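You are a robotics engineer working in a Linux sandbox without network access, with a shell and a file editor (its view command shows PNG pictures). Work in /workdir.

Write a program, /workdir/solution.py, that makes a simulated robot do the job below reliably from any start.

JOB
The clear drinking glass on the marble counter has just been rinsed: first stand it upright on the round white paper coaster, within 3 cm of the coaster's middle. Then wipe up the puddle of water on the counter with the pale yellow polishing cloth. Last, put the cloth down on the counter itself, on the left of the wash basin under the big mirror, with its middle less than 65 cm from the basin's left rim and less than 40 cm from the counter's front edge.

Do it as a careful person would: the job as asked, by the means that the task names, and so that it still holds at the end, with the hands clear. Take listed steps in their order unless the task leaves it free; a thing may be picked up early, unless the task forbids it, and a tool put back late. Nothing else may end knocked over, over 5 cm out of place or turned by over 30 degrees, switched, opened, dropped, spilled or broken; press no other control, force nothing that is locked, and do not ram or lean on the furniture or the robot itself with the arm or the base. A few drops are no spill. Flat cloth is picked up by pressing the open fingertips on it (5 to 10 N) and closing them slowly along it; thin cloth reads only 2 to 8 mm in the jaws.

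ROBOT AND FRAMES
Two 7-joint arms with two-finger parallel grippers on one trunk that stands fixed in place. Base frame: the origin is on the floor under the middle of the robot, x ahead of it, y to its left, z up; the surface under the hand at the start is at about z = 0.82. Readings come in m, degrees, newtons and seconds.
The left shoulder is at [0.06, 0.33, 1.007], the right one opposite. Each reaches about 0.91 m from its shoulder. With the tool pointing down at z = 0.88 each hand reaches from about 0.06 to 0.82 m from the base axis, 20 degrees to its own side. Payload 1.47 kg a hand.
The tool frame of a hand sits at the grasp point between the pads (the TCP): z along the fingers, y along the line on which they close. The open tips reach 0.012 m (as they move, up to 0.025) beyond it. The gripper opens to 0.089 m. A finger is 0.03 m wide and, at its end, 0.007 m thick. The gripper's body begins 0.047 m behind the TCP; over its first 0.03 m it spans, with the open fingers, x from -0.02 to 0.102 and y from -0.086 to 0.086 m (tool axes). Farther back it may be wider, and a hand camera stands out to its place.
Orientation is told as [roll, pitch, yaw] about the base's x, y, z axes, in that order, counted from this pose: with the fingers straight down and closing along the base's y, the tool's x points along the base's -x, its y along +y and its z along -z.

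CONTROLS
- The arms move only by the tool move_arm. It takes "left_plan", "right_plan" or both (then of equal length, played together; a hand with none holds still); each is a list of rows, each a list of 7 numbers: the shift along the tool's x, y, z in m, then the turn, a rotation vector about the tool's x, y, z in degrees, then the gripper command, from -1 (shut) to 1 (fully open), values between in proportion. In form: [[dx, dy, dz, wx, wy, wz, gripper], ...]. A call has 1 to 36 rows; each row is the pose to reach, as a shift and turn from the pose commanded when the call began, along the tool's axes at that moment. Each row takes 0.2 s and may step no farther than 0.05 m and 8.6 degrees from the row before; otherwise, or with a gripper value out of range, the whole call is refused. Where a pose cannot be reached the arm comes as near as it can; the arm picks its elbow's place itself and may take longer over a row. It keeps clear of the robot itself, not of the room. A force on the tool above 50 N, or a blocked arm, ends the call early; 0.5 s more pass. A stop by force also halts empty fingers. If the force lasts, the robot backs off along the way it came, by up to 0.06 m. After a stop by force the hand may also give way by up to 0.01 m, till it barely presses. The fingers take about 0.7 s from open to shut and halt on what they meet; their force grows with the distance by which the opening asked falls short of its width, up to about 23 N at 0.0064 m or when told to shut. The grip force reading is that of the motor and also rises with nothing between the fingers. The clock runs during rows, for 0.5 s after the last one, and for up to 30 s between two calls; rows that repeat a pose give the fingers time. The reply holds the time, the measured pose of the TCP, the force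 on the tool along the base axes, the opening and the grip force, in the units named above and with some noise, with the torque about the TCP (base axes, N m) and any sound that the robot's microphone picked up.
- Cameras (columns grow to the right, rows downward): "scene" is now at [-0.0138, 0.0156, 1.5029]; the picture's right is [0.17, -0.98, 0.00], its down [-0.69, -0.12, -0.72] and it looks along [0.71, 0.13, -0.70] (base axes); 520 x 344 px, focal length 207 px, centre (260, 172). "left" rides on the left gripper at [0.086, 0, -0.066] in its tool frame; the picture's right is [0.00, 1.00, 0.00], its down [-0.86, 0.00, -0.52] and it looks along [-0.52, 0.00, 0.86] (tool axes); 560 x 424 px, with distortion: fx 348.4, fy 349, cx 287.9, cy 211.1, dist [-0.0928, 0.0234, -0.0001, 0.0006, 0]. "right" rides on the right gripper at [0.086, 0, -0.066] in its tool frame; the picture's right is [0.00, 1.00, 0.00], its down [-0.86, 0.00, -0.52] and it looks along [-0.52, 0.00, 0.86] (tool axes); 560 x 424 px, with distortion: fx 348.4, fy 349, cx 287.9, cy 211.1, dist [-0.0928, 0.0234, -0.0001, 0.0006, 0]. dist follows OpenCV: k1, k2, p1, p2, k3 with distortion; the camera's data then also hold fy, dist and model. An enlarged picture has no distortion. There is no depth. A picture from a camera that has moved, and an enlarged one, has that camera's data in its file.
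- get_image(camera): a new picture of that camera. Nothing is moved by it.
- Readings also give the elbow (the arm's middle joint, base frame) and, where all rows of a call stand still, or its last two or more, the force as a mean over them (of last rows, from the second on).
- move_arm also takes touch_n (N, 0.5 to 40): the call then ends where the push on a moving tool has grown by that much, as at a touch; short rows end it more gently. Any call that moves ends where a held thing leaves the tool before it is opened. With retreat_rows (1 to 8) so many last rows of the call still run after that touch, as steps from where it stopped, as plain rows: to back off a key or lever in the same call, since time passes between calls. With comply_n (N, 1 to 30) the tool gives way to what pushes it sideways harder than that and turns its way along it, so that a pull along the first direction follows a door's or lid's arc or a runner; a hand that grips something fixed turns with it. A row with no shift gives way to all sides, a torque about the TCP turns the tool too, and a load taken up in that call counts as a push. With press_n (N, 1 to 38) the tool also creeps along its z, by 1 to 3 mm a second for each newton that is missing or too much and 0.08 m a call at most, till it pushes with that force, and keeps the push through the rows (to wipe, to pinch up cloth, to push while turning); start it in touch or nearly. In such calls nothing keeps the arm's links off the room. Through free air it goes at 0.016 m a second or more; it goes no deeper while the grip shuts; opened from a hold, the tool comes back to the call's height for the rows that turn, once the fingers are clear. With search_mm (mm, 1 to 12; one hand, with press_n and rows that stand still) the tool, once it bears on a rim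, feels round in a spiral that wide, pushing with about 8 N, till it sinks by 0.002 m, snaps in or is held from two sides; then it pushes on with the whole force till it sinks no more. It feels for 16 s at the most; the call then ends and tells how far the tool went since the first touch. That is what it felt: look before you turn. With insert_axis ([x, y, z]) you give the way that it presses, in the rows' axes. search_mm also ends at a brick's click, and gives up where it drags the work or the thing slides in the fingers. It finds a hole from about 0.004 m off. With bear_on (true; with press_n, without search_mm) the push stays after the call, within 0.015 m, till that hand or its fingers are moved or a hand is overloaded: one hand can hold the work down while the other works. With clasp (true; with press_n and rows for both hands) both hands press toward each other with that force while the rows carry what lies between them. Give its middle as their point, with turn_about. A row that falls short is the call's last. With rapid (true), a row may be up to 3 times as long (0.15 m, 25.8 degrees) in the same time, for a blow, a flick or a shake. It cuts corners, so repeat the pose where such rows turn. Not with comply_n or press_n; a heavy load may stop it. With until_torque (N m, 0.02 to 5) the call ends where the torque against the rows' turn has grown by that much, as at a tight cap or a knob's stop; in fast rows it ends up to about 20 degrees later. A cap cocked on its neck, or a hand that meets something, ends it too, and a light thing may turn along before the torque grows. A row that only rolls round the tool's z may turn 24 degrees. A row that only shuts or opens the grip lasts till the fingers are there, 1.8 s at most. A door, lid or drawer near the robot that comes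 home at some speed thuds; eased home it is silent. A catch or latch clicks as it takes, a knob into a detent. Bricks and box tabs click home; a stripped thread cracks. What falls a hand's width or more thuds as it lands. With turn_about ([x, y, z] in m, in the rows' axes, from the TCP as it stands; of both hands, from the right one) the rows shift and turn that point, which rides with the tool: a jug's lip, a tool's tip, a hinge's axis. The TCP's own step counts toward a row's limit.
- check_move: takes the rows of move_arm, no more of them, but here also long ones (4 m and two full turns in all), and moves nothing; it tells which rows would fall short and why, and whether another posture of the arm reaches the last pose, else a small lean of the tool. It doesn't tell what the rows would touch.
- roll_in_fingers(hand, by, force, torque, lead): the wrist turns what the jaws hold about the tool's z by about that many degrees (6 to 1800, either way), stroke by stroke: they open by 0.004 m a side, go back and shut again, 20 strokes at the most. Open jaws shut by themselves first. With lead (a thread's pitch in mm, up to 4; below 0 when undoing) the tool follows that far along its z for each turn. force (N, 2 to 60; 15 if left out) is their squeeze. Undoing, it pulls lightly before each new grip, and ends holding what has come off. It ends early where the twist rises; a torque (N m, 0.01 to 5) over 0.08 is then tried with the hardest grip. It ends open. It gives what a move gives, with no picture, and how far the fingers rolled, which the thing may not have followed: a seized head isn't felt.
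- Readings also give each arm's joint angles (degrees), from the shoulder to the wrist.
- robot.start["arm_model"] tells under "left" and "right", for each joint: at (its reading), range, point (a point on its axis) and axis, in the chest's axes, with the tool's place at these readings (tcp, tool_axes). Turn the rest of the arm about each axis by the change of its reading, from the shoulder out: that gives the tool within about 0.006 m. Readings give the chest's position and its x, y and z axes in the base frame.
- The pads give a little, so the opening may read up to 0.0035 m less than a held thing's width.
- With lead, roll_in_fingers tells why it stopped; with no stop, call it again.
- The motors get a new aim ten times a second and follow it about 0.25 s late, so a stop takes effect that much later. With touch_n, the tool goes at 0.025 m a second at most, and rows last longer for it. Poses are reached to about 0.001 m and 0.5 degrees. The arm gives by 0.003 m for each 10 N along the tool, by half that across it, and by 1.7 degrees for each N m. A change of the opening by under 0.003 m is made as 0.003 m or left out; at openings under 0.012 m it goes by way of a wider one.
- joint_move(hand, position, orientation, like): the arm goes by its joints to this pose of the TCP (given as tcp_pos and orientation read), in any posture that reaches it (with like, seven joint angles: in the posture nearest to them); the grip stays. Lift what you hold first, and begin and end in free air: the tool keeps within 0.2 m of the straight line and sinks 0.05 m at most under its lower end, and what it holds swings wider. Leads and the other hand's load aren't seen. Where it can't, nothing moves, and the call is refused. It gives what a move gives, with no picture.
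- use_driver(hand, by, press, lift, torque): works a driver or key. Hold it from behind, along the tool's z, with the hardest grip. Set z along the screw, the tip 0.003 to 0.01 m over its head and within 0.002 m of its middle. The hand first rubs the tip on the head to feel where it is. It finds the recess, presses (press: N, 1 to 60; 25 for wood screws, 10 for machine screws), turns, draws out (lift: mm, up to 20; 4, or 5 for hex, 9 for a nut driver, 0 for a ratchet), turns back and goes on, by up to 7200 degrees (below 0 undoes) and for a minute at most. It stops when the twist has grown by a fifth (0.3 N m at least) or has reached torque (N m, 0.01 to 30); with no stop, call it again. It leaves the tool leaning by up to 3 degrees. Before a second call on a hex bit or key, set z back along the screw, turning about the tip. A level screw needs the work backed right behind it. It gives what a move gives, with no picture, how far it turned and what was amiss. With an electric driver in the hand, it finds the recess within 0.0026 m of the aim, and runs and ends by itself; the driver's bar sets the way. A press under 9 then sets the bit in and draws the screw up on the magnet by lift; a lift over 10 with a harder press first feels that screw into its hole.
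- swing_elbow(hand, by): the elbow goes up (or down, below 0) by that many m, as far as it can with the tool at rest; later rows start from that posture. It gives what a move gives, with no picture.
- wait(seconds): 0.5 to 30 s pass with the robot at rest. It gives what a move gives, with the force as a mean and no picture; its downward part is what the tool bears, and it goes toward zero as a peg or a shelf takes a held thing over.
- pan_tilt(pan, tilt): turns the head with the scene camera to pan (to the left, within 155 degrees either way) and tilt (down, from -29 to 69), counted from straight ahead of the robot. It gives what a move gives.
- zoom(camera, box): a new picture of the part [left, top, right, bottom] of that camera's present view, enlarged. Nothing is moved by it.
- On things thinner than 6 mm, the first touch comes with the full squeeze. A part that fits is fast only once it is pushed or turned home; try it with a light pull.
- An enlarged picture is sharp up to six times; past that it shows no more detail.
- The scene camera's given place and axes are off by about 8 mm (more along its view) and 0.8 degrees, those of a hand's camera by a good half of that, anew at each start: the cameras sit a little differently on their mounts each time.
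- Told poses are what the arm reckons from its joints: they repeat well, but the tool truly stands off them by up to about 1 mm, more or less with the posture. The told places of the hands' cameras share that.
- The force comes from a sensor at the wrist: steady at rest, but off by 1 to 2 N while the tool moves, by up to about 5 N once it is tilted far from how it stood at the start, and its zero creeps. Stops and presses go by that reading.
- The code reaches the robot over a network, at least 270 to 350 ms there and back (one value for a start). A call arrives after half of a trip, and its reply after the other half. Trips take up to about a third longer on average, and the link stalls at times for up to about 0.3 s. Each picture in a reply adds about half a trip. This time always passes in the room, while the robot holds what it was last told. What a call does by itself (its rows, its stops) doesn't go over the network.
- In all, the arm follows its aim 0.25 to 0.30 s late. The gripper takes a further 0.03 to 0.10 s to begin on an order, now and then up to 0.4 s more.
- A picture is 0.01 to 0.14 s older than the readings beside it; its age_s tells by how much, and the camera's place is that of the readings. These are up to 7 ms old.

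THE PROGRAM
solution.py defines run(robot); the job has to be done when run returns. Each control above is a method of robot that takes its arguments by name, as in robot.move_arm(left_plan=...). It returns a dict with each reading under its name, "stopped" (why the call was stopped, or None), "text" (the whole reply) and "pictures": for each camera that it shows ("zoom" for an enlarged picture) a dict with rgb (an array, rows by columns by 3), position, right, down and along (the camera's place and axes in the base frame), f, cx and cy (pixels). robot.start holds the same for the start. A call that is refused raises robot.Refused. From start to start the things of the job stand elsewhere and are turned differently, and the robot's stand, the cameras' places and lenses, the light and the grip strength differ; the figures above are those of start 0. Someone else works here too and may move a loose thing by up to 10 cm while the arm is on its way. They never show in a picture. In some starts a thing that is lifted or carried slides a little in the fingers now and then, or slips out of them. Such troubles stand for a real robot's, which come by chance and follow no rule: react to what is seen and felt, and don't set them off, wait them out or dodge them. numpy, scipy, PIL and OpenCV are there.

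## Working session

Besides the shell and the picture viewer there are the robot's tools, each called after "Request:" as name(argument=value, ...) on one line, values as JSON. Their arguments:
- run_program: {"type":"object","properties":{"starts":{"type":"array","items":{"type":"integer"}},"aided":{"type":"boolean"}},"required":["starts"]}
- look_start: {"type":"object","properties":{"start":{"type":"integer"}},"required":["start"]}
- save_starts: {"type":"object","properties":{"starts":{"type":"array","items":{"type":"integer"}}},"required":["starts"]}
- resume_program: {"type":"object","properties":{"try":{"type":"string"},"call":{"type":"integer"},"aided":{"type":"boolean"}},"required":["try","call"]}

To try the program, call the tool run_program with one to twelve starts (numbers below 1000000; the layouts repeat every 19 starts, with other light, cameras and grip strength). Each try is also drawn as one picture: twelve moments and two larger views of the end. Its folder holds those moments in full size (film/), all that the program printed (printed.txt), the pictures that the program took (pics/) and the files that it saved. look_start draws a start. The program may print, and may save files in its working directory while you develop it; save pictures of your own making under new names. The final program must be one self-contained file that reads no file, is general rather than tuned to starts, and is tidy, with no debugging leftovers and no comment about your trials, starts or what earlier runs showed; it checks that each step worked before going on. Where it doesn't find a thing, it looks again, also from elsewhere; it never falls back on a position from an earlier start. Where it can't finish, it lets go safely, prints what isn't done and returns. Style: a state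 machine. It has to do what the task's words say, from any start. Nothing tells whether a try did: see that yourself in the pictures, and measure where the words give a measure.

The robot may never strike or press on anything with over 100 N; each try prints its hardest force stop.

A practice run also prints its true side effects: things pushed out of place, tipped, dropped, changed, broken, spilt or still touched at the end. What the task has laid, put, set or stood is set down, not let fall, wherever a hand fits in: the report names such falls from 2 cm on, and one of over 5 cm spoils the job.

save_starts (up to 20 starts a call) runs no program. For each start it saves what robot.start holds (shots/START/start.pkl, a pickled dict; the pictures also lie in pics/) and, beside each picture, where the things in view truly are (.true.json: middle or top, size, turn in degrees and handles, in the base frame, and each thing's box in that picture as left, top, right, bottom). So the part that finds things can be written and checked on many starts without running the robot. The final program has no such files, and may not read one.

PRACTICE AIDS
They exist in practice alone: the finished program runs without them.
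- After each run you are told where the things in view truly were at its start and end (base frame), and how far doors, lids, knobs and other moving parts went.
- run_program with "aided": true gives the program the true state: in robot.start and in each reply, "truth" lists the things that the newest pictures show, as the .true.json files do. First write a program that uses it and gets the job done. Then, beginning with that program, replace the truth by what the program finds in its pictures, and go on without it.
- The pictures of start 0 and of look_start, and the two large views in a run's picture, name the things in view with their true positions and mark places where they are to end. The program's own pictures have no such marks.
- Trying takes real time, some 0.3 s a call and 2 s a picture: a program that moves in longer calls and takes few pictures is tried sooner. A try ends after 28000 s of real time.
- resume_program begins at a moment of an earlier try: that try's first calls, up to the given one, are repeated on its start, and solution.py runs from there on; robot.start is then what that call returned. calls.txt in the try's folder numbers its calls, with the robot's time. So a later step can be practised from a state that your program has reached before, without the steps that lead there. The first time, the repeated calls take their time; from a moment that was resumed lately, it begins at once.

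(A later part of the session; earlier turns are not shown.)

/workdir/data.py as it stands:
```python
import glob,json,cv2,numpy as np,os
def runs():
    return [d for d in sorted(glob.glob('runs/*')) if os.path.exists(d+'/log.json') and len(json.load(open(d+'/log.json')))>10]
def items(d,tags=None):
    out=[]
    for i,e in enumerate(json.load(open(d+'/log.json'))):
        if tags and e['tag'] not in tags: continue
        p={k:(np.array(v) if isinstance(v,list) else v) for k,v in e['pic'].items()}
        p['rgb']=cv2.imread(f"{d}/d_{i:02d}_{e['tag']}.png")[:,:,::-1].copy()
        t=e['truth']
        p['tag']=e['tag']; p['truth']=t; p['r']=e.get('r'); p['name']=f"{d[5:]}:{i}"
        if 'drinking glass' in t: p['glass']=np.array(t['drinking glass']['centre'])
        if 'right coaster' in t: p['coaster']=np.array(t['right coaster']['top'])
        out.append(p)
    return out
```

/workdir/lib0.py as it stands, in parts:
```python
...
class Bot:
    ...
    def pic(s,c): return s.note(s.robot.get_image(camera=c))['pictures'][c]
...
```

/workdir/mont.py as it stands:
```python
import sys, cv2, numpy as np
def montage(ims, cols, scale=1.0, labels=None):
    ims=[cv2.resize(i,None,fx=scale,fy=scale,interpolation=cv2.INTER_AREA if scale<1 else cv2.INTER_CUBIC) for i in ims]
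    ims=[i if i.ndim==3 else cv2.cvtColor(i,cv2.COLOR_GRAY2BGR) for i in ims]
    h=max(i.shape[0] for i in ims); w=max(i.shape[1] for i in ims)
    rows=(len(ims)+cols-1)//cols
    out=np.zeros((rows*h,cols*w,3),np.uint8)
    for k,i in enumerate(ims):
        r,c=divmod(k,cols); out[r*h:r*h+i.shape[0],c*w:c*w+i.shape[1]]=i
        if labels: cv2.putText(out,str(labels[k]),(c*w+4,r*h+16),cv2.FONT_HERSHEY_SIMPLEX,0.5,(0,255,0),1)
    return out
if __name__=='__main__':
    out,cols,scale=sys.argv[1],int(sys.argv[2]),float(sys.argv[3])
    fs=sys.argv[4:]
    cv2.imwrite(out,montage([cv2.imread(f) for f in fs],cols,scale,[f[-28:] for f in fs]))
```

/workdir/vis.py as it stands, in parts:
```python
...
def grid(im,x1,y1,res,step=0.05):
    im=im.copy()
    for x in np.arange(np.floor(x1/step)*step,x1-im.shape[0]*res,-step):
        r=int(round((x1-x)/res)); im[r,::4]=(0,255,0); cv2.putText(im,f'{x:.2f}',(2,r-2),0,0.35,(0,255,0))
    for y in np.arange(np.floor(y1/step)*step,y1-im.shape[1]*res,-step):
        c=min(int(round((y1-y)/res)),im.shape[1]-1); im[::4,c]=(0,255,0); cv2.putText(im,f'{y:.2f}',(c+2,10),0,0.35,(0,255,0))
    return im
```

View /workdir/tmp/m1.png

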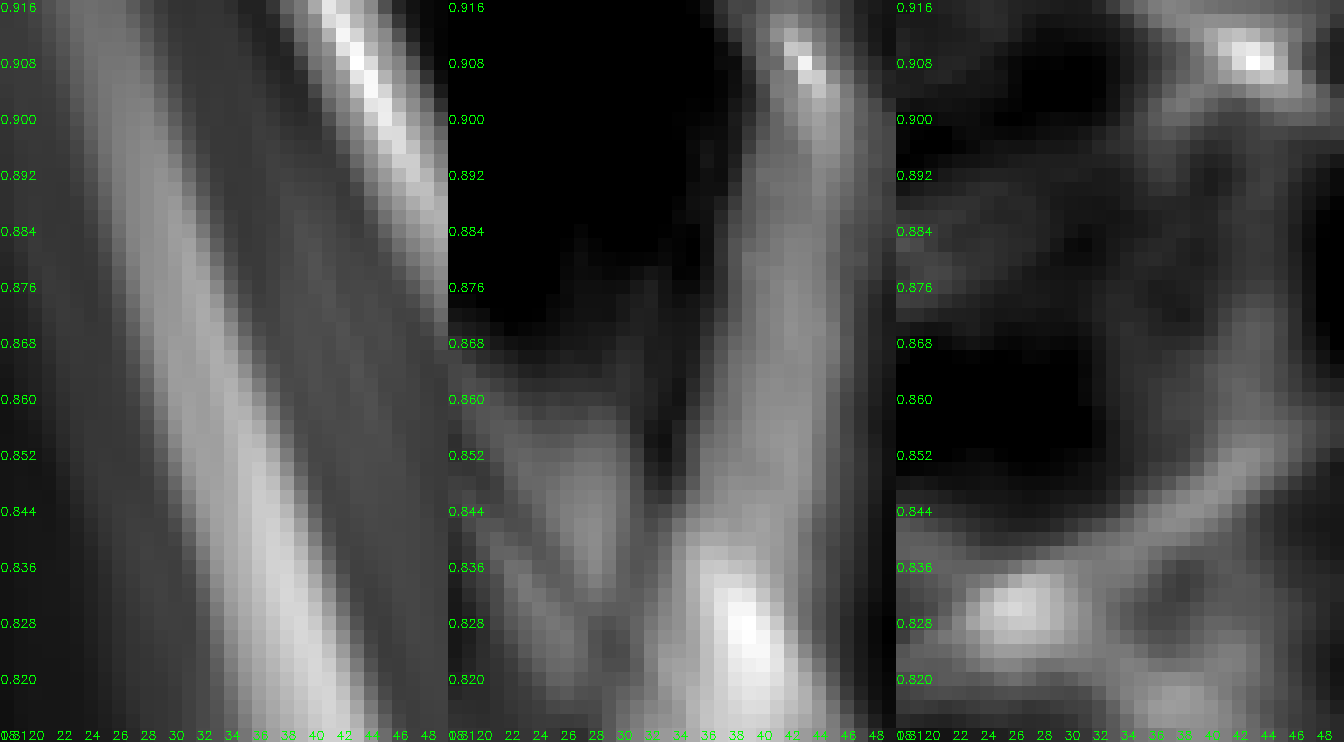

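View /workdir/tmp/m2.png

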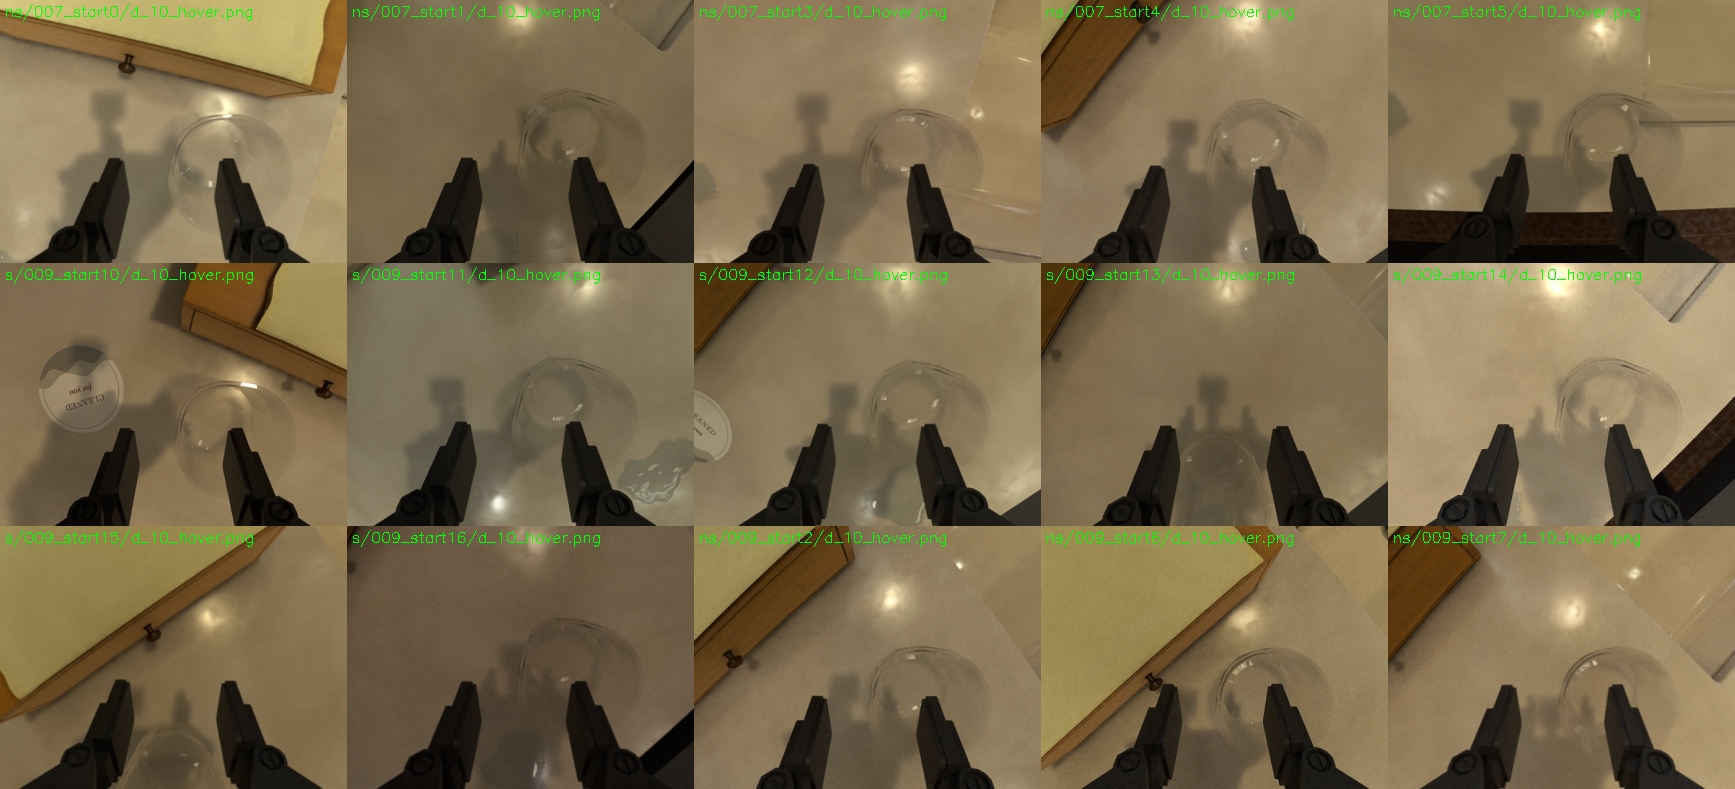

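```bash
cd /workdir; cat > per.py <<'E'
import numpy as np, cv2
COUNTER_Z=0.82
def project(pic, points):
    d = np.asarray(points, np.float32) - np.float32(pic['position'])
    depth = np.maximum(d @ np.float32(pic['along']), 1e-3)
    x, y = d @ np.float32(pic['right']) / depth, d @ np.float32(pic['down']) / depth
    if pic.get('dist') is not None:
        k1, k2, p1, p2, k3 = map(float, pic['dist'])
        r2 = np.minimum(x * x + y * y, 2.0)
        s = 1 + r2 * (k1 + r2 * (k2 + r2 * k3))
        x, y = (x * s + 2 * p1 * x * y + p2 * (r2 + 2 * x * x),
                y * s + p1 * (r2 + 2 * y * y) + 2 * p2 * x * y)
    return np.stack([pic['cx'] + pic['f'] * x, pic['cy'] + pic.get('fy', pic['f']) * y], -1)
def blur(im,s): return cv2.GaussianBlur(im,(0,0),s)
class Grid:
    def __init__(s,x0,x1,y0,y1,res=0.001):
        s.res=res; s.x,s.y=np.meshgrid(np.arange(x0,x1,res),np.arange(y0,y1,res),indexing='ij')
    @classmethod
    def around(c,xy,half,res=0.001): return c(xy[0]-half,xy[0]+half,xy[1]-half,xy[1]+half,res)
    def at(s,idx): return np.array([s.x[idx],s.y[idx]])
    def peak(s,score):
        i=np.unravel_index(np.argmax(score),score.shape); return s.at(i),float(score[i])
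    def dist(s,xy): return np.hypot(s.x-xy[0],s.y-xy[1])
    def view(s,pics,z):
        P=np.dstack([s.x,s.y,np.full_like(s.x,z)])
        tot=np.zeros(P.shape,np.float32); W=np.zeros(s.x.shape,np.float32)
        for p in pics:
            uv=(project(p,P)-0.5).astype(np.float32); h,w=p['rgb'].shape[:2]
            wt=np.clip(np.minimum(np.minimum(uv[...,0],w-1-uv[...,0]),np.minimum(uv[...,1],h-1-uv[...,1])),0,None)
            k=p['f']*s.res/(p['position'][2]-z)
            im=p['rgb'].astype(np.float32)
            if k>1.3: im=blur(im,0.4*k)
            new=wt>W
            tot[new]=cv2.remap(im,uv[...,0],uv[...,1],cv2.INTER_LINEAR)[new]; W=np.maximum(W,wt)
        return np.log(tot+4),W>1
def grow(m,n): return cv2.dilate(m.astype(np.uint8),cv2.getStructuringElement(cv2.MORPH_ELLIPSE,(2*n+1,2*n+1)))>0
PAR=dict(s=0.8,hp=2.5,c=3,w=1.2,fl=0.0)
def lines(L,seen):
    g=L.mean(2)
    if not seen.any(): return np.zeros(g.shape+(2,),np.float32)
    ok=~grow(~seen|(g<np.percentile(g[seen],70)-1.0),4)
    if not ok.any(): return np.zeros(g.shape+(2,),np.float32)
    g=blur(g,PAR['s'])-blur(g,PAR['hp'])
    gx,gy=np.gradient(g); e=gx*gx+gy*gy
    w=ok/(e+PAR['c']*np.median(e[ok])+1e-9)
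    return np.dstack([(gx*gx-gy*gy)*w,2*gx*gy*w]).astype(np.float32)
def ring(J,r):
    n=int(r+10); x,y=np.mgrid[-n:n+1,-n:n+1]; d=np.hypot(x,y); a=2*np.arctan2(y,x)
    G=lambda r,w:(lambda k:k/k.sum())(np.exp(-0.5*((d-r)/w)**2))
    k=G(r,PAR['w'])-PAR['fl']*G(r+6,1.5)
    return sum(cv2.filter2D(J[...,i],-1,(k*f(a)).astype(np.float32),borderType=cv2.BORDER_CONSTANT) for i,f in enumerate((np.cos,np.sin)))
RINGS=[(0.908,0.043),(0.826,0.039),(0.830,0.027),(0.85,0.041),(0.88,0.042)]
def glass_maps(pics,grid):
    return [ring(lines(*grid.view(pics,z)),r/grid.res) for z,r in RINGS]
E
cat > tglass.py <<'E'
from per import *
from data import *
import sys,pickle
def sets():
    for d in runs():
        T=items(d,['tile']); yield 'tile',T,Grid(0.25,0.85,-0.5,0.5),T[0]
        for p in items(d,['glass','hover','placed']):
            yield p['tag'],[p],Grid.around(p['position'],0.25),p
S=list(sets())
def ev(Ws,verbose=False):
    res={}
    for tag,pics,g,p in S:
        M=glass_maps(pics,g); D=g.dist(p['glass'])
        for k,W in enumerate(Ws):
            s=sum(w*m for w,m in zip(W,M))/sum(W)
            tol=0.03 if tag=='tile' else 0.012
            xy,t=g.peak(np.where(D<tol,s,-1)); m=g.dist(xy)>0.03
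            if tag!='placed': m&=g.dist(p['coaster'])>0.09
            fx,f=g.peak(np.where(m,s,-1))
            if tag=='hover' and p['name'] in('009_start13:10','009_start15:10'): continue
            res.setdefault((tag,k),[]).append((t,f,*(xy-p['glass'][:2])))
    for (tag,k),v in sorted(res.items()):
        v=np.array(v); print(f'  {tag:7s} W{k} true min {v[:,0].min():.3f} med {np.median(v[:,0]):.3f} false max {v[:,1].max():.3f} med {np.median(v[:,1]):.3f} ratio min {(v[:,0]/v[:,1]).min():.2f} err rms {np.sqrt((v[:,2:]**2).sum(1).mean())*1000:.1f} max {np.hypot(v[:,2],v[:,3]).max()*1000:.1f}')
if __name__=='__main__':
    ev([(1,0,0,0,0),(1,.6,.6,0,0),(1,.6,.6,.5,.5)])
E
time python3 tglass.py
```

```text
  glass   W0 true min 0.173 med 0.377 false max 0.272 med 0.199 ratio min 0.91 err rms 5.6 max 11.9
  glass   W1 true min 0.161 med 0.281 false max 0.175 med 0.106 ratio min 1.92 err rms 5.4 max 9.3
  glass   W2 true min 0.126 med 0.259 false max 0.192 med 0.092 ratio min 1.83 err rms 5.6 max 9.3
  hover   W0 true min 0.191 med 0.270 false max 0.276 med 0.184 ratio min 0.98 err rms 6.1 max 10.8
  hover   W1 true min 0.167 med 0.239 false max 0.154 med 0.109 ratio min 1.29 err rms 4.6 max 9.8
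  hover   W2 true min 0.170 med 0.234 false max 0.136 med 0.093 ratio min 1.39 err rms 4.8 max 9.8
  placed  W0 true min 0.147 med 0.298 false max 0.250 med 0.198 ratio min 0.75 err rms 6.2 max 9.7
  placed  W1 true min 0.133 med 0.220 false max 0.166 med 0.119 ratio min 1.07 err rms 7.7 max 11.9
  placed  W2 true min 0.139 med 0.271 false max 0.129 med 0.097 ratio min 1.32 err rms 5.5 max 9.7
  tile    W0 true min 0.088 med 0.285 false max 0.789 med 0.652 ratio min 0.13 err rms 15.0 max 21.6
  tile    W1 true min 0.141 med 0.246 false max 0.368 med 0.287 ratio min 0.45 err rms 14.7 max 22.6
  tile    W2 true min 0.133 med 0.209 false max 0.267 med 0.205 ratio min 0.60 err rms 14.6 max 24.5
real	0m38.093s
user	0m38.532s
sys	0m1.852s
```

```bash
cd /workdir; python3 - <<'E'
s=open('tglass.py').read()
s=s.replace("            fx,f=","            cx,cy,_=p['truth']['wash counter']['top']; m&=(g.x>cx-0.205)&(g.x<cx+0.25)&~((g.x>cx-0.07)&(g.y<cy-0.345))\n            fx,f=")
s=s.replace("s=sum(w*m for w,m in zip(W,M))/sum(W)","s=(sum(w*np.sqrt(np.maximum(m,0)+0.02) for w,m in zip(W,M))/sum(W))**2-0.02")
s=s.replace("    ev([(1,0,0,0,0),(1,.6,.6,0,0),(1,.6,.6,.5,.5)])","""    base=dict(PAR)
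    for ch in [{},dict(s=1.1,hp=3),dict(hp=1.6),dict(c=8),dict(c=1),dict(w=1.8),dict(fl=0.5)]:
        PAR.update(base); PAR.update(ch); print(ch); ev([(1,.6,.6,.5,.5)])""")
open('tglass.py','w').write(s)
E
time python3 tglass.py
```

```text
{}
  glass   W0 true min 0.113 med 0.247 false max 0.176 med 0.082 ratio min 1.83 err rms 5.8 max 9.5
  hover   W0 true min 0.165 med 0.229 false max 0.132 med 0.087 ratio min 1.43 err rms 4.8 max 9.8
  placed  W0 true min 0.138 med 0.257 false max 0.132 med 0.089 ratio min 1.56 err rms 6.5 max 11.6
  tile    W0 true min 0.131 med 0.201 false max 0.195 med 0.134 ratio min 0.88 err rms 15.0 max 24.5
{'s': 1.1, 'hp': 3}
  glass   W0 true min 0.151 med 0.291 false max 0.195 med 0.097 ratio min 1.94 err rms 5.4 max 8.8
  hover   W0 true min 0.183 med 0.237 false max 0.146 med 0.096 ratio min 1.33 err rms 5.2 max 11.4
  placed  W0 true min 0.180 med 0.284 false max 0.152 med 0.103 ratio min 1.74 err rms 5.3 max 8.7
  tile    W0 true min 0.143 med 0.233 false max 0.203 med 0.142 ratio min 0.90 err rms 14.8 max 25.5
{'hp': 1.6}
  glass   W0 true min 0.101 med 0.231 false max 0.158 med 0.071 ratio min 1.83 err rms 5.9 max 9.4
  hover   W0 true min 0.154 med 0.244 false max 0.118 med 0.071 ratio min 1.57 err rms 3.8 max 6.5
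  placed  W0 true min 0.104 med 0.221 false max 0.114 med 0.077 ratio min 1.33 err rms 6.5 max 11.6
  tile    W0 true min 0.111 med 0.181 false max 0.179 med 0.120 ratio min 0.89 err rms 14.6 max 24.5
{'c': 8}
  glass   W0 true min 0.076 med 0.189 false max 0.150 med 0.063 ratio min 1.41 err rms 5.7 max 9.3
  hover   W0 true min 0.124 med 0.190 false max 0.121 med 0.070 ratio min 1.19 err rms 4.7 max 9.8
  placed  W0 true min 0.087 med 0.183 false max 0.111 med 0.074 ratio min 1.16 err rms 6.1 max 11.6
  tile    W0 true min 0.099 med 0.160 false max 0.173 med 0.125 ratio min 0.77 err rms 15.1 max 24.5
{'c': 1}
  glass   W0 true min 0.150 med 0.300 false max 0.202 med 0.096 ratio min 2.03 err rms 5.9 max 9.5
  hover   W0 true min 0.202 med 0.262 false max 0.144 med 0.102 ratio min 1.65 err rms 4.6 max 10.0
  placed  W0 true min 0.191 med 0.306 false max 0.137 med 0.107 ratio min 1.77 err rms 6.3 max 10.6
  tile    W0 true min 0.157 med 0.237 false max 0.214 med 0.142 ratio min 0.92 err rms 14.6 max 23.8
{'w': 1.8}
  glass   W0 true min 0.105 med 0.236 false max 0.171 med 0.074 ratio min 1.88 err rms 5.6 max 9.4
  hover   W0 true min 0.159 med 0.215 false max 0.125 med 0.079 ratio min 1.41 err rms 4.6 max 9.6
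  placed  W0 true min 0.127 med 0.242 false max 0.118 med 0.083 ratio min 1.53 err rms 6.5 max 10.9
  tile    W0 true min 0.122 med 0.189 false max 0.184 med 0.127 ratio min 0.86 err rms 15.1 max 23.5
{'fl': 0.5}
  glass   W0 true min 0.066 med 0.158 false max 0.116 med 0.063 ratio min 1.18 err rms 6.0 max 10.5
  hover   W0 true min 0.122 med 0.158 false max 0.110 med 0.071 ratio min 1.40 err rms 6.5 max 10.4
  placed  W0 true min 0.101 med 0.152 false max 0.105 med 0.076 ratio min 1.23 err rms 7.0 max 11.6
  tile    W0 true min 0.099 med 0.151 false max 0.167 med 0.105 ratio min 0.72 err rms 14.4 max 24.5
real	3m58.240s
user	4m3.216s
sys	0m11.414s
```

```bash
cd /workdir; sed -i "s/^PAR=.*/PAR=dict(s=0.9,hp=1.8,c=0.7,w=1.3,fl=0.0)/" per.py; python3 - <<'E'
from per import *
from data import *
from mont import montage
ims=[]
for d in runs():
    T=items(d,['tile']); p=T[0]; g=Grid(0.25,0.85,-0.5,0.5)
    M=glass_maps(T,g); W=(1,.6,.6,.5,.5)
    s=(sum(w*np.sqrt(np.maximum(m,0)+0.02) for w,m in zip(W,M))/sum(W))**2-0.02
    xy,t=g.peak(np.where(g.dist(p['glass'])<0.03,s,-1)); m=(g.dist(xy)>0.03)&(g.dist(p['coaster'])>0.09)
    cx,cy,_=p['truth']['wash counter']['top']; m&=(g.x>cx-0.205)&(g.x<cx+0.25)&~((g.x>cx-0.07)&(g.y<cy-0.345))
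    fx,f=g.peak(np.where(m,s,-1)); ii=np.unravel_index(np.argmin(g.dist(xy)),s.shape); jj=np.unravel_index(np.argmin(g.dist(fx)),s.shape)
    print(d[5:],round(t,2),np.round([m[ii] for m in M],2),round(f,2),np.round([m[jj] for m in M],2),np.round(fx-[cx,cy],2))
    ims.append(np.clip(s[::-1,::-1]*900,0,255).astype(np.uint8))
cv2.imwrite('tmp/m1.png',montage(ims[:6],3,0.5))
E
```

```text
007_start0 0.28 [0.29 0.22 0.42 0.4  0.12] 0.14 [0.18 0.12 0.09 0.1  0.17] [ 0.25 -0.24]
007_start1 0.23 [0.33 0.28 0.22 0.2  0.07] 0.15 [ 0.7   0.05 -0.01  0.04  0.04] [0.1  0.21]
007_start3 0.14 [0.09 0.21 0.19 0.19 0.09] 0.08 [0.06 0.08 0.09 0.15 0.05] [-0.2   0.28]
007_start4 0.2 [0.28 0.2  0.26 0.22 0.03] 0.08 [0.08 0.06 0.11 0.08 0.07] [-0.1  -0.02]
007_start5 0.19 [0.32 0.2  0.16 0.18 0.05] 0.09 [0.18 0.02 0.08 0.04 0.09] [-0.14 -0.28]
009_start10 0.18 [0.07 0.21 0.39 0.31 0.09] 0.08 [0.07 0.11 0.04 0.15 0.06] [0.14 0.02]
009_start11 0.2 [0.26 0.2  0.25 0.19 0.07] 0.17 [0.73 0.01 0.08 0.03 0.04] [-0.14  0.28]
009_start12 0.28 [0.39 0.31 0.33 0.26 0.05] 0.12 [ 0.33 -0.06 -0.08  0.09  0.32] [-0.01 -0.12]
009_start13 0.29 [0.44 0.31 0.35 0.28 0.03] 0.16 [ 0.77  0.01  0.04 -0.14  0.05] [0.06 0.22]
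009_start14 0.26 [0.37 0.27 0.28 0.26 0.09] 0.11 [ 0.26 -0.07 -0.09  0.1   0.3 ] [-0.11 -0.23]
009_start15 0.24 [0.15 0.25 0.51 0.34 0.1 ] 0.15 [ 0.73  0.02 -0.04 -0.    0.11] [0.06 0.22]
009_start16 0.21 [0.3  0.16 0.33 0.21 0.03] 0.13 [ 0.69 -0.01 -0.04  0.    0.06] [0.12 0.28]
009_start2 0.27 [0.35 0.28 0.41 0.2  0.07] 0.17 [ 0.74  0.04 -0.02 -0.13  0.19] [0.01 0.28]
009_start6 0.24 [0.21 0.29 0.43 0.27 0.05] 0.21 [ 0.77  0.09  0.04 -0.07  0.2 ] [0.06 0.11]
009_start7 0.23 [0.33 0.18 0.26 0.24 0.07] 0.17 [ 0.75  0.06  0.11 -0.13 -0.02] [-0.01  0.11]
009_start8 0.15 [0.09 0.24 0.22 0.25 0.05] 0.16 [ 0.66  0.01  0.08  0.09 -0.02] [0.01 0.09]
009_start9 0.26 [0.36 0.22 0.4  0.24 0.07] 0.1 [0.08 0.09 0.1  0.21 0.07] [-0.19  0.21]
```

View /workdir/tmp/m1.png

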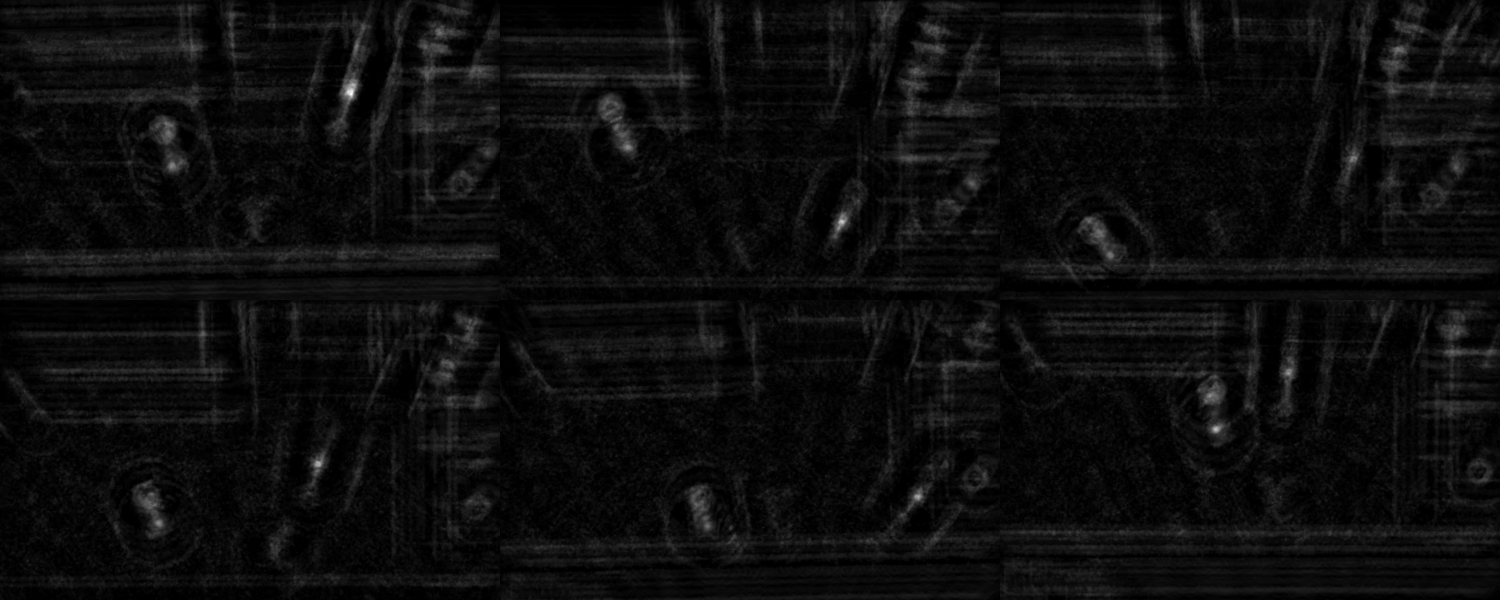

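```bash
cd /workdir && ls && cat lib0.py && cat collect.py && cat per.py && cat data.py && cat tglass.py
```

```text
collect.py
data.py
exp.py
kin.py
learn.py
lib0.py
mont.py
per.py
pics
runs
shots
solution.py
start0
summ.py
tglass.py
tmp
vis.py
import numpy as np, cv2
from scipy.spatial.transform import Rotation as Rot
FLIP=np.diag([1.,-1.,-1.]); R0=np.diag([-1.,1.,-1.])
def axes(h,t,r=0): return Rot.from_euler('ZYX',[h,-t,r],degrees=True).as_matrix()@FLIP
SH={'left':np.array([0.06,0.33]),'right':np.array([0.06,-0.33])}
class Bot:
    def __init__(s,robot):
        s.robot=robot; s.r=dict(robot.start); s.grip={'left':1.0,'right':1.0}; s.truth={}; s.note(robot.start)
    def note(s,r):
        s.r.update(r)
        for t in r.get('truth',[]) or []:
            s.truth[t['name']]=t
        return r
    def pos(s,h): return np.array(s.r[h+'_tcp_pos'])
    def R(s,h): return Rot.from_euler('xyz',s.r[h+'_orientation'],degrees=True).as_matrix()@R0
    def ang(s,h):
        a=Rot.from_matrix(s.R(h)@FLIP).as_euler('ZYX',degrees=True); return np.array([a[0],-a[1],a[2]])
    def rows(s,h,pos,ang,grip,speed,turn,n=None,a0=None):
        p0,Rc=s.pos(h),s.R(h); a0=s.ang(h) if a0 is None else a0
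        pos=p0 if pos is None else np.array(pos,float); ang=a0 if ang is None else np.array(ang,float)
        need=max(np.linalg.norm(pos-p0)/(speed*0.2),np.abs(ang-a0).sum()/(turn*0.2),1)
        if n is None: return int(np.ceil(need))
        out=[]; g0=s.grip[h]; grip=g0 if grip is None else grip
        for k in range(1,n+1):
            u=k/n
            out.append([*(Rc.T@((pos-p0)*u)),*Rot.from_matrix(Rc.T@axes(*(a0+(ang-a0)*u))).as_rotvec(degrees=True),g0+(grip-g0)*u])
        return [[float(v) for v in r] for r in out]
    def move(s,h,pos=None,ang=None,grip=None,speed=0.2,turn=40,n=None,hold=0,**kw):
        n=max(n or 1,s.rows(h,pos,ang,grip,speed,turn))
        if n+hold>36:
            p0,a0=s.pos(h),s.ang(h)
            s.move(h,None if pos is None else (p0+pos)/2,None if ang is None else (a0+ang)/2,None,speed,turn,**kw)
            return s.move(h,pos,ang,grip,speed,turn,None,hold,**kw)
        rows=s.rows(h,pos,ang,grip,speed,turn,n); rows+=[rows[-1]]*hold
        r=s.note(s.robot.move_arm(**{h+'_plan':rows},**kw))
        if grip is not None: s.grip[h]=grip
        s.show(h,r)
        return r
    def show(s,h,r):
        extra=[l for l in r['text'].split('\n') if not (l.startswith(('left_','right_','chest','head','time')) or 'joints allow' in l)]
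        print(r['time'],h,s.pos(h),np.round(s.ang(h),1),'F',r[h+'_ft_force'],r.get(h+'_mean force'),'T',r[h+'_wrist_torque'],'op',r[h+'_opening'],r[h+'_grip_force'],'q',r[h+'_joint angles'],r['stopped'],extra)
    def park(s):
        plans={}
        for h,sg in (('left',1),('right',-1)):
            a0=s.ang(h); q7=s.r[h+'_joint angles'][6]
            way=-np.sign(q7)*sg
            goal=np.array([sg*55.,0,0]); a0[0]=goal[0]-way*((way*(goal[0]-a0[0]))%360)
            plans[h+'_plan']=s.rows(h,[0.30,sg*0.67,1.13],goal,1,0.2,40,32,a0)
        r=s.note(s.robot.move_arm(**plans)); s.show('left',r); s.show('right',r)
    def pic(s,c): return s.note(s.robot.get_image(camera=c))['pictures'][c]
    def zoom(s,c,box): return s.note(s.robot.zoom(camera=c,box=[int(v) for v in box]))['pictures']['zoom']
def az(h,p):
    d=np.array(p[:2])-SH[h]; return np.degrees(np.arctan2(d[1],d[0]))
def unit(a): return np.array([np.cos(np.radians(a)),np.sin(np.radians(a)),0])
def view(b,h,p,height,tilt=31):
    a=az(h,p); R=axes(a,tilt)
    along=R@[-0.52,0,0.854]
    cam=np.array(p)-along*height/abs(along[2])
    b.move(h,cam-R@[0.086,0,-0.066],[a,tilt,0])
    return b.pic(h)
def sweep(b,h,pts,speed,**kw):
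    p0,Rc=b.pos(h),b.R(h); rows=[]; last=p0
    for q in pts:
        q=np.array([q[0],q[1],p0[2]]); n=int(np.ceil(np.linalg.norm(q-last)/(speed*0.2)))
        rows+=[[*map(float,Rc.T@(last+(q-last)*k/n-p0)),0,0,0,b.grip[h]] for k in range(1,n+1)]; last=q
    r=b.note(b.robot.move_arm(**{h+'_plan':rows},**kw)); b.show(h,r); return r
def project(pic,P):
    d=np.asarray(P,float)-pic['position']
    z=d@pic['along']; x=d@pic['right']/z; y=d@pic['down']/z
    return np.stack([pic['cx']+pic['f']*x,pic['cy']+pic['f']*y],-1)
def wrist(h,p,tilt):
    t=np.radians(tilt); r=np.linalg.norm(np.array(p[:2])-SH[h])
    return np.hypot(r-0.247*np.sin(t)-0.076*np.cos(t),p[2]+0.247*np.cos(t)-0.076*np.sin(t)-1.007)
def pinch(h,c,side,z):
    a=az(h,c); return np.array([c[0],c[1],z])+side*0.040*unit(a+90),a
def plan(g,c):
    best=None
    for h in ('left','right'):
        for tilt in (15,20,25,30,35):
            z=0.908-min(0.03,0.047*np.cos(np.radians(tilt))-0.02*np.sin(np.radians(tilt))-0.01)
            w=[wrist(h,pinch(h,q,1,z+dz)[0],tilt) for q in (g,c) for dz in (0,0.08)]
            m=min(0.635-max(w),min(w)-0.2)
            sc=min(m,0.04)-tilt*0.0005
            if best is None or sc>best[0]: best=(sc,h,tilt,z,m)
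    return best[1:]
import json
def run(robot):
    import sys; sys.stdout=open('out.txt','w',buffering=1)
    b=Bot(robot); log=[]
    def C(): return np.array(b.truth['paper coaster']['centre'] if 'paper coaster' in b.truth else b.truth['right coaster']['top'])
    rng=np.random.default_rng(int(robot.start['pictures']['scene']['f']*10))
    def tag(name,p):
        log.append(dict(tag=name,pic={k:(v.tolist() if hasattr(v,'tolist') else v) for k,v in p.items() if k!='rgb'},truth=json.loads(json.dumps(b.truth)),r={k:v for k,v in b.r.items() if k.startswith(('left_','right_'))}))
        cv2.imwrite(f'd_{len(log)-1:02d}_{name}.png',p['rgb'][:,:,::-1]); json.dump(log,open('log.json','w'))
        return p
    def G(n):
        t=b.truth['drinking glass']; print('  GLASS',n,t['centre'],t['tilt'],t['foot_top_z'],'coaster',C(),b.truth['right coaster']['top'])
    b.park()
    b.note(robot.pan_tilt(pan=0,tilt=52)); s=tag('scene',b.pic('scene'))
    for x0,x1 in ((0.24,0.62),(0.52,0.95)):
        for y0,y1 in ((0.12,0.50),(-0.2,0.2),(-0.50,-0.12)):
            uv=project(s,[[x,y,0.82] for x in (x0,x1) for y in (y0,y1)])
            tag('tile',b.zoom('scene',[*uv.min(0),*uv.max(0)]))
    g=np.array(b.truth['drinking glass']['centre']); c=C()
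    h,tilt,z,m=plan(g,c); print('PLAN',h,tilt,z,m); G('start')
    a=az(h,c)
    tag('coaster',view(b,h,np.r_[c[:2]+rng.normal(0,0.02,2),0.82],0.30)); G('viewc')
    tag('glass',view(b,h,np.r_[g[:2]+rng.normal(0,0.04,2),0.82],0.30)); G('viewg')
    g=np.array(b.truth['drinking glass']['centre'])
    tag('glass',view(b,h,np.r_[g[:2]+rng.normal(0,0.005,2),0.82],0.26)); G('viewg2')
    for attempt in range(3):
        g=np.array(b.truth['drinking glass']['centre'])
        p,a=pinch(h,g,1,z)
        b.move(h,[p[0],p[1],0.96],[a,tilt,0],grip=0.1)
        tag('hover',b.pic(h)); G('hover')
        if np.linalg.norm(b.truth['drinking glass']['centre']-g)>0.005: continue
        b.move(h,p,speed=0.08,touch_n=5)
        b.move(h,grip=-0.55,n=3); b.move(h,grip=-1,n=1,hold=1)
        b.move(h,p+[0,0,0.025],speed=0.05,hold=3)
        tag('lifted',b.pic(h)); G('lifted')
        c=C()
        p2,a2=pinch(h,c,1,z); u=1-0.1/max(np.linalg.norm(p2-p),0.1)
        b.move(h,p+(p2-p)*u+[0,0,0.025],[a+(a2-a)*u,tilt,0],speed=0.1,hold=3)
        tag('near',b.pic(h)); G('near')
        c=C(); p2,a2=pinch(h,c,1,z)
        if b.r[h+'_opening']>0.003:
            b.move(h,p2+[0,0,0.025],[a2,tilt,0],speed=0.1,hold=3)
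            tag('over',b.pic(h)); G('over')
        if b.r[h+'_opening']>0.003:
            b.move(h,p2-[0,0,0.01],speed=0.05,touch_n=3)
        b.move(h,grip=-0.3,n=6,hold=2)
        b.move(h,np.r_[b.pos(h)[:2],0.97],speed=0.08); b.grip[h]=1
        tag('placed',view(b,h,np.r_[c[:2],0.82],0.28)); G('placed')
        if np.linalg.norm(np.array(b.truth['drinking glass']['centre'][:2])-C()[:2])<0.015: break
    if h=='left':
        b.move(h,[0.30,0.67,1.13],[55,0,0])
    else: b.move(h,[0.5,-0.2,1.1],[15,25,0])
    k=np.array(b.truth['polishing cloth']['centre'])
    b.move('right',[k[0]-0.14,k[1]-0.02,1.10],[az('right',k),35,0]); tag('cloth',b.pic('right'))
import numpy as np, cv2
COUNTER_Z=0.82
def project(pic, points):
    d = np.asarray(points, np.float32) - np.float32(pic['position'])
    depth = np.maximum(d @ np.float32(pic['along']), 1e-3)
    x, y = d @ np.float32(pic['right']) / depth, d @ np.float32(pic['down']) / depth
    if pic.get('dist') is not None:
        k1, k2, p1, p2, k3 = map(float, pic['dist'])
        r2 = np.minimum(x * x + y * y, 2.0)
        s = 1 + r2 * (k1 + r2 * (k2 + r2 * k3))
        x, y = (x * s + 2 * p1 * x * y + p2 * (r2 + 2 * x * x),
                y * s + p1 * (r2 + 2 * y * y) + 2 * p2 * x * y)
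    return np.stack([pic['cx'] + pic['f'] * x, pic['cy'] + pic.get('fy', pic['f']) * y], -1)
def blur(im,s): return cv2.GaussianBlur(im,(0,0),s)
class Grid:
    def __init__(s,x0,x1,y0,y1,res=0.001):
        s.res=res; s.x,s.y=np.meshgrid(np.arange(x0,x1,res),np.arange(y0,y1,res),indexing='ij')
    @classmethod
    def around(c,xy,half,res=0.001): return c(xy[0]-half,xy[0]+half,xy[1]-half,xy[1]+half,res)
    def at(s,idx): return np.array([s.x[idx],s.y[idx]])
    def peak(s,score):
        i=np.unravel_index(np.argmax(score),score.shape); return s.at(i),float(score[i])
    def dist(s,xy): return np.hypot(s.x-xy[0],s.y-xy[1])
    def view(s,pics,z):
        P=np.dstack([s.x,s.y,np.full_like(s.x,z)])
        tot=np.zeros(P.shape,np.float32); W=np.zeros(s.x.shape,np.float32)
        for p in pics:
            uv=(project(p,P)-0.5).astype(np.float32); h,w=p['rgb'].shape[:2]
            wt=np.clip(np.minimum(np.minimum(uv[...,0],w-1-uv[...,0]),np.minimum(uv[...,1],h-1-uv[...,1])),0,None)
            k=p['f']*s.res/(p['position'][2]-z)
            im=p['rgb'].astype(np.float32)
            if k>1.3: im=blur(im,0.4*k)
            new=wt>W
            tot[new]=cv2.remap(im,uv[...,0],uv[...,1],cv2.INTER_LINEAR)[new]; W=np.maximum(W,wt)
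        return np.log(tot+4),W>1
def grow(m,n): return cv2.dilate(m.astype(np.uint8),cv2.getStructuringElement(cv2.MORPH_ELLIPSE,(2*n+1,2*n+1)))>0
PAR=dict(s=0.9,hp=1.8,c=0.7,w=1.3,fl=0.0)
def lines(L,seen):
    g=L.mean(2)
    if not seen.any(): return np.zeros(g.shape+(2,),np.float32)
    ok=~grow(~seen|(g<np.percentile(g[seen],70)-1.0),4)
    if not ok.any(): return np.zeros(g.shape+(2,),np.float32)
    g=blur(g,PAR['s'])-blur(g,PAR['hp'])
    gx,gy=np.gradient(g); e=gx*gx+gy*gy
    w=ok/(e+PAR['c']*np.median(e[ok])+1e-9)
    return np.dstack([(gx*gx-gy*gy)*w,2*gx*gy*w]).astype(np.float32)
def ring(J,r):
    n=int(r+10); x,y=np.mgrid[-n:n+1,-n:n+1]; d=np.hypot(x,y); a=2*np.arctan2(y,x)
    G=lambda r,w:(lambda k:k/k.sum())(np.exp(-0.5*((d-r)/w)**2))
    k=G(r,PAR['w'])-PAR['fl']*G(r+6,1.5)
    return sum(cv2.filter2D(J[...,i],-1,(k*f(a)).astype(np.float32),borderType=cv2.BORDER_CONSTANT) for i,f in enumerate((np.cos,np.sin)))
RINGS=[(0.908,0.043),(0.826,0.039),(0.830,0.027),(0.85,0.041),(0.88,0.042)]
def glass_maps(pics,grid):
    return [ring(lines(*grid.view(pics,z)),r/grid.res) for z,r in RINGS]
import glob,json,cv2,numpy as np,os
def runs():
    return [d for d in sorted(glob.glob('runs/*')) if os.path.exists(d+'/log.json') and len(json.load(open(d+'/log.json')))>10]
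def items(d,tags=None):
    out=[]
    for i,e in enumerate(json.load(open(d+'/log.json'))):
        if tags and e['tag'] not in tags: continue
        p={k:(np.array(v) if isinstance(v,list) else v) for k,v in e['pic'].items()}
        p['rgb']=cv2.imread(f"{d}/d_{i:02d}_{e['tag']}.png")[:,:,::-1].copy()
        t=e['truth']
        p['tag']=e['tag']; p['truth']=t; p['r']=e.get('r'); p['name']=f"{d[5:]}:{i}"
        if 'drinking glass' in t: p['glass']=np.array(t['drinking glass']['centre'])
        if 'right coaster' in t: p['coaster']=np.array(t['right coaster']['top'])
        out.append(p)
    return out
from per import *
from data import *
import sys,pickle
def sets():
    for d in runs():
        T=items(d,['tile']); yield 'tile',T,Grid(0.25,0.85,-0.5,0.5),T[0]
        for p in items(d,['glass','hover','placed']):
            yield p['tag'],[p],Grid.around(p['position'],0.25),p
S=list(sets())
def ev(Ws,verbose=False):
    res={}
    for tag,pics,g,p in S:
        M=glass_maps(pics,g); D=g.dist(p['glass'])
        for k,W in enumerate(Ws):
            s=(sum(w*np.sqrt(np.maximum(m,0)+0.02) for w,m in zip(W,M))/sum(W))**2-0.02
            tol=0.03 if tag=='tile' else 0.012
            xy,t=g.peak(np.where(D<tol,s,-1)); m=g.dist(xy)>0.03
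            if tag!='placed': m&=g.dist(p['coaster'])>0.09
            cx,cy,_=p['truth']['wash counter']['top']; m&=(g.x>cx-0.205)&(g.x<cx+0.25)&~((g.x>cx-0.07)&(g.y<cy-0.345))
            fx,f=g.peak(np.where(m,s,-1))
            if tag=='hover' and p['name'] in('009_start13:10','009_start15:10'): continue
            res.setdefault((tag,k),[]).append((t,f,*(xy-p['glass'][:2])))
    for (tag,k),v in sorted(res.items()):
        v=np.array(v); print(f'  {tag:7s} W{k} true min {v[:,0].min():.3f} med {np.median(v[:,0]):.3f} false max {v[:,1].max():.3f} med {np.median(v[:,1]):.3f} ratio min {(v[:,0]/v[:,1]).min():.2f} err rms {np.sqrt((v[:,2:]**2).sum(1).mean())*1000:.1f} max {np.hypot(v[:,2],v[:,3]).max()*1000:.1f}')
if __name__=='__main__':
    base=dict(PAR)
    for ch in [{},dict(s=1.1,hp=3),dict(hp=1.6),dict(c=8),dict(c=1),dict(w=1.8),dict(fl=0.5)]:
        PAR.update(base); PAR.update(ch); print(ch); ev([(1,.6,.6,.5,.5)])
```

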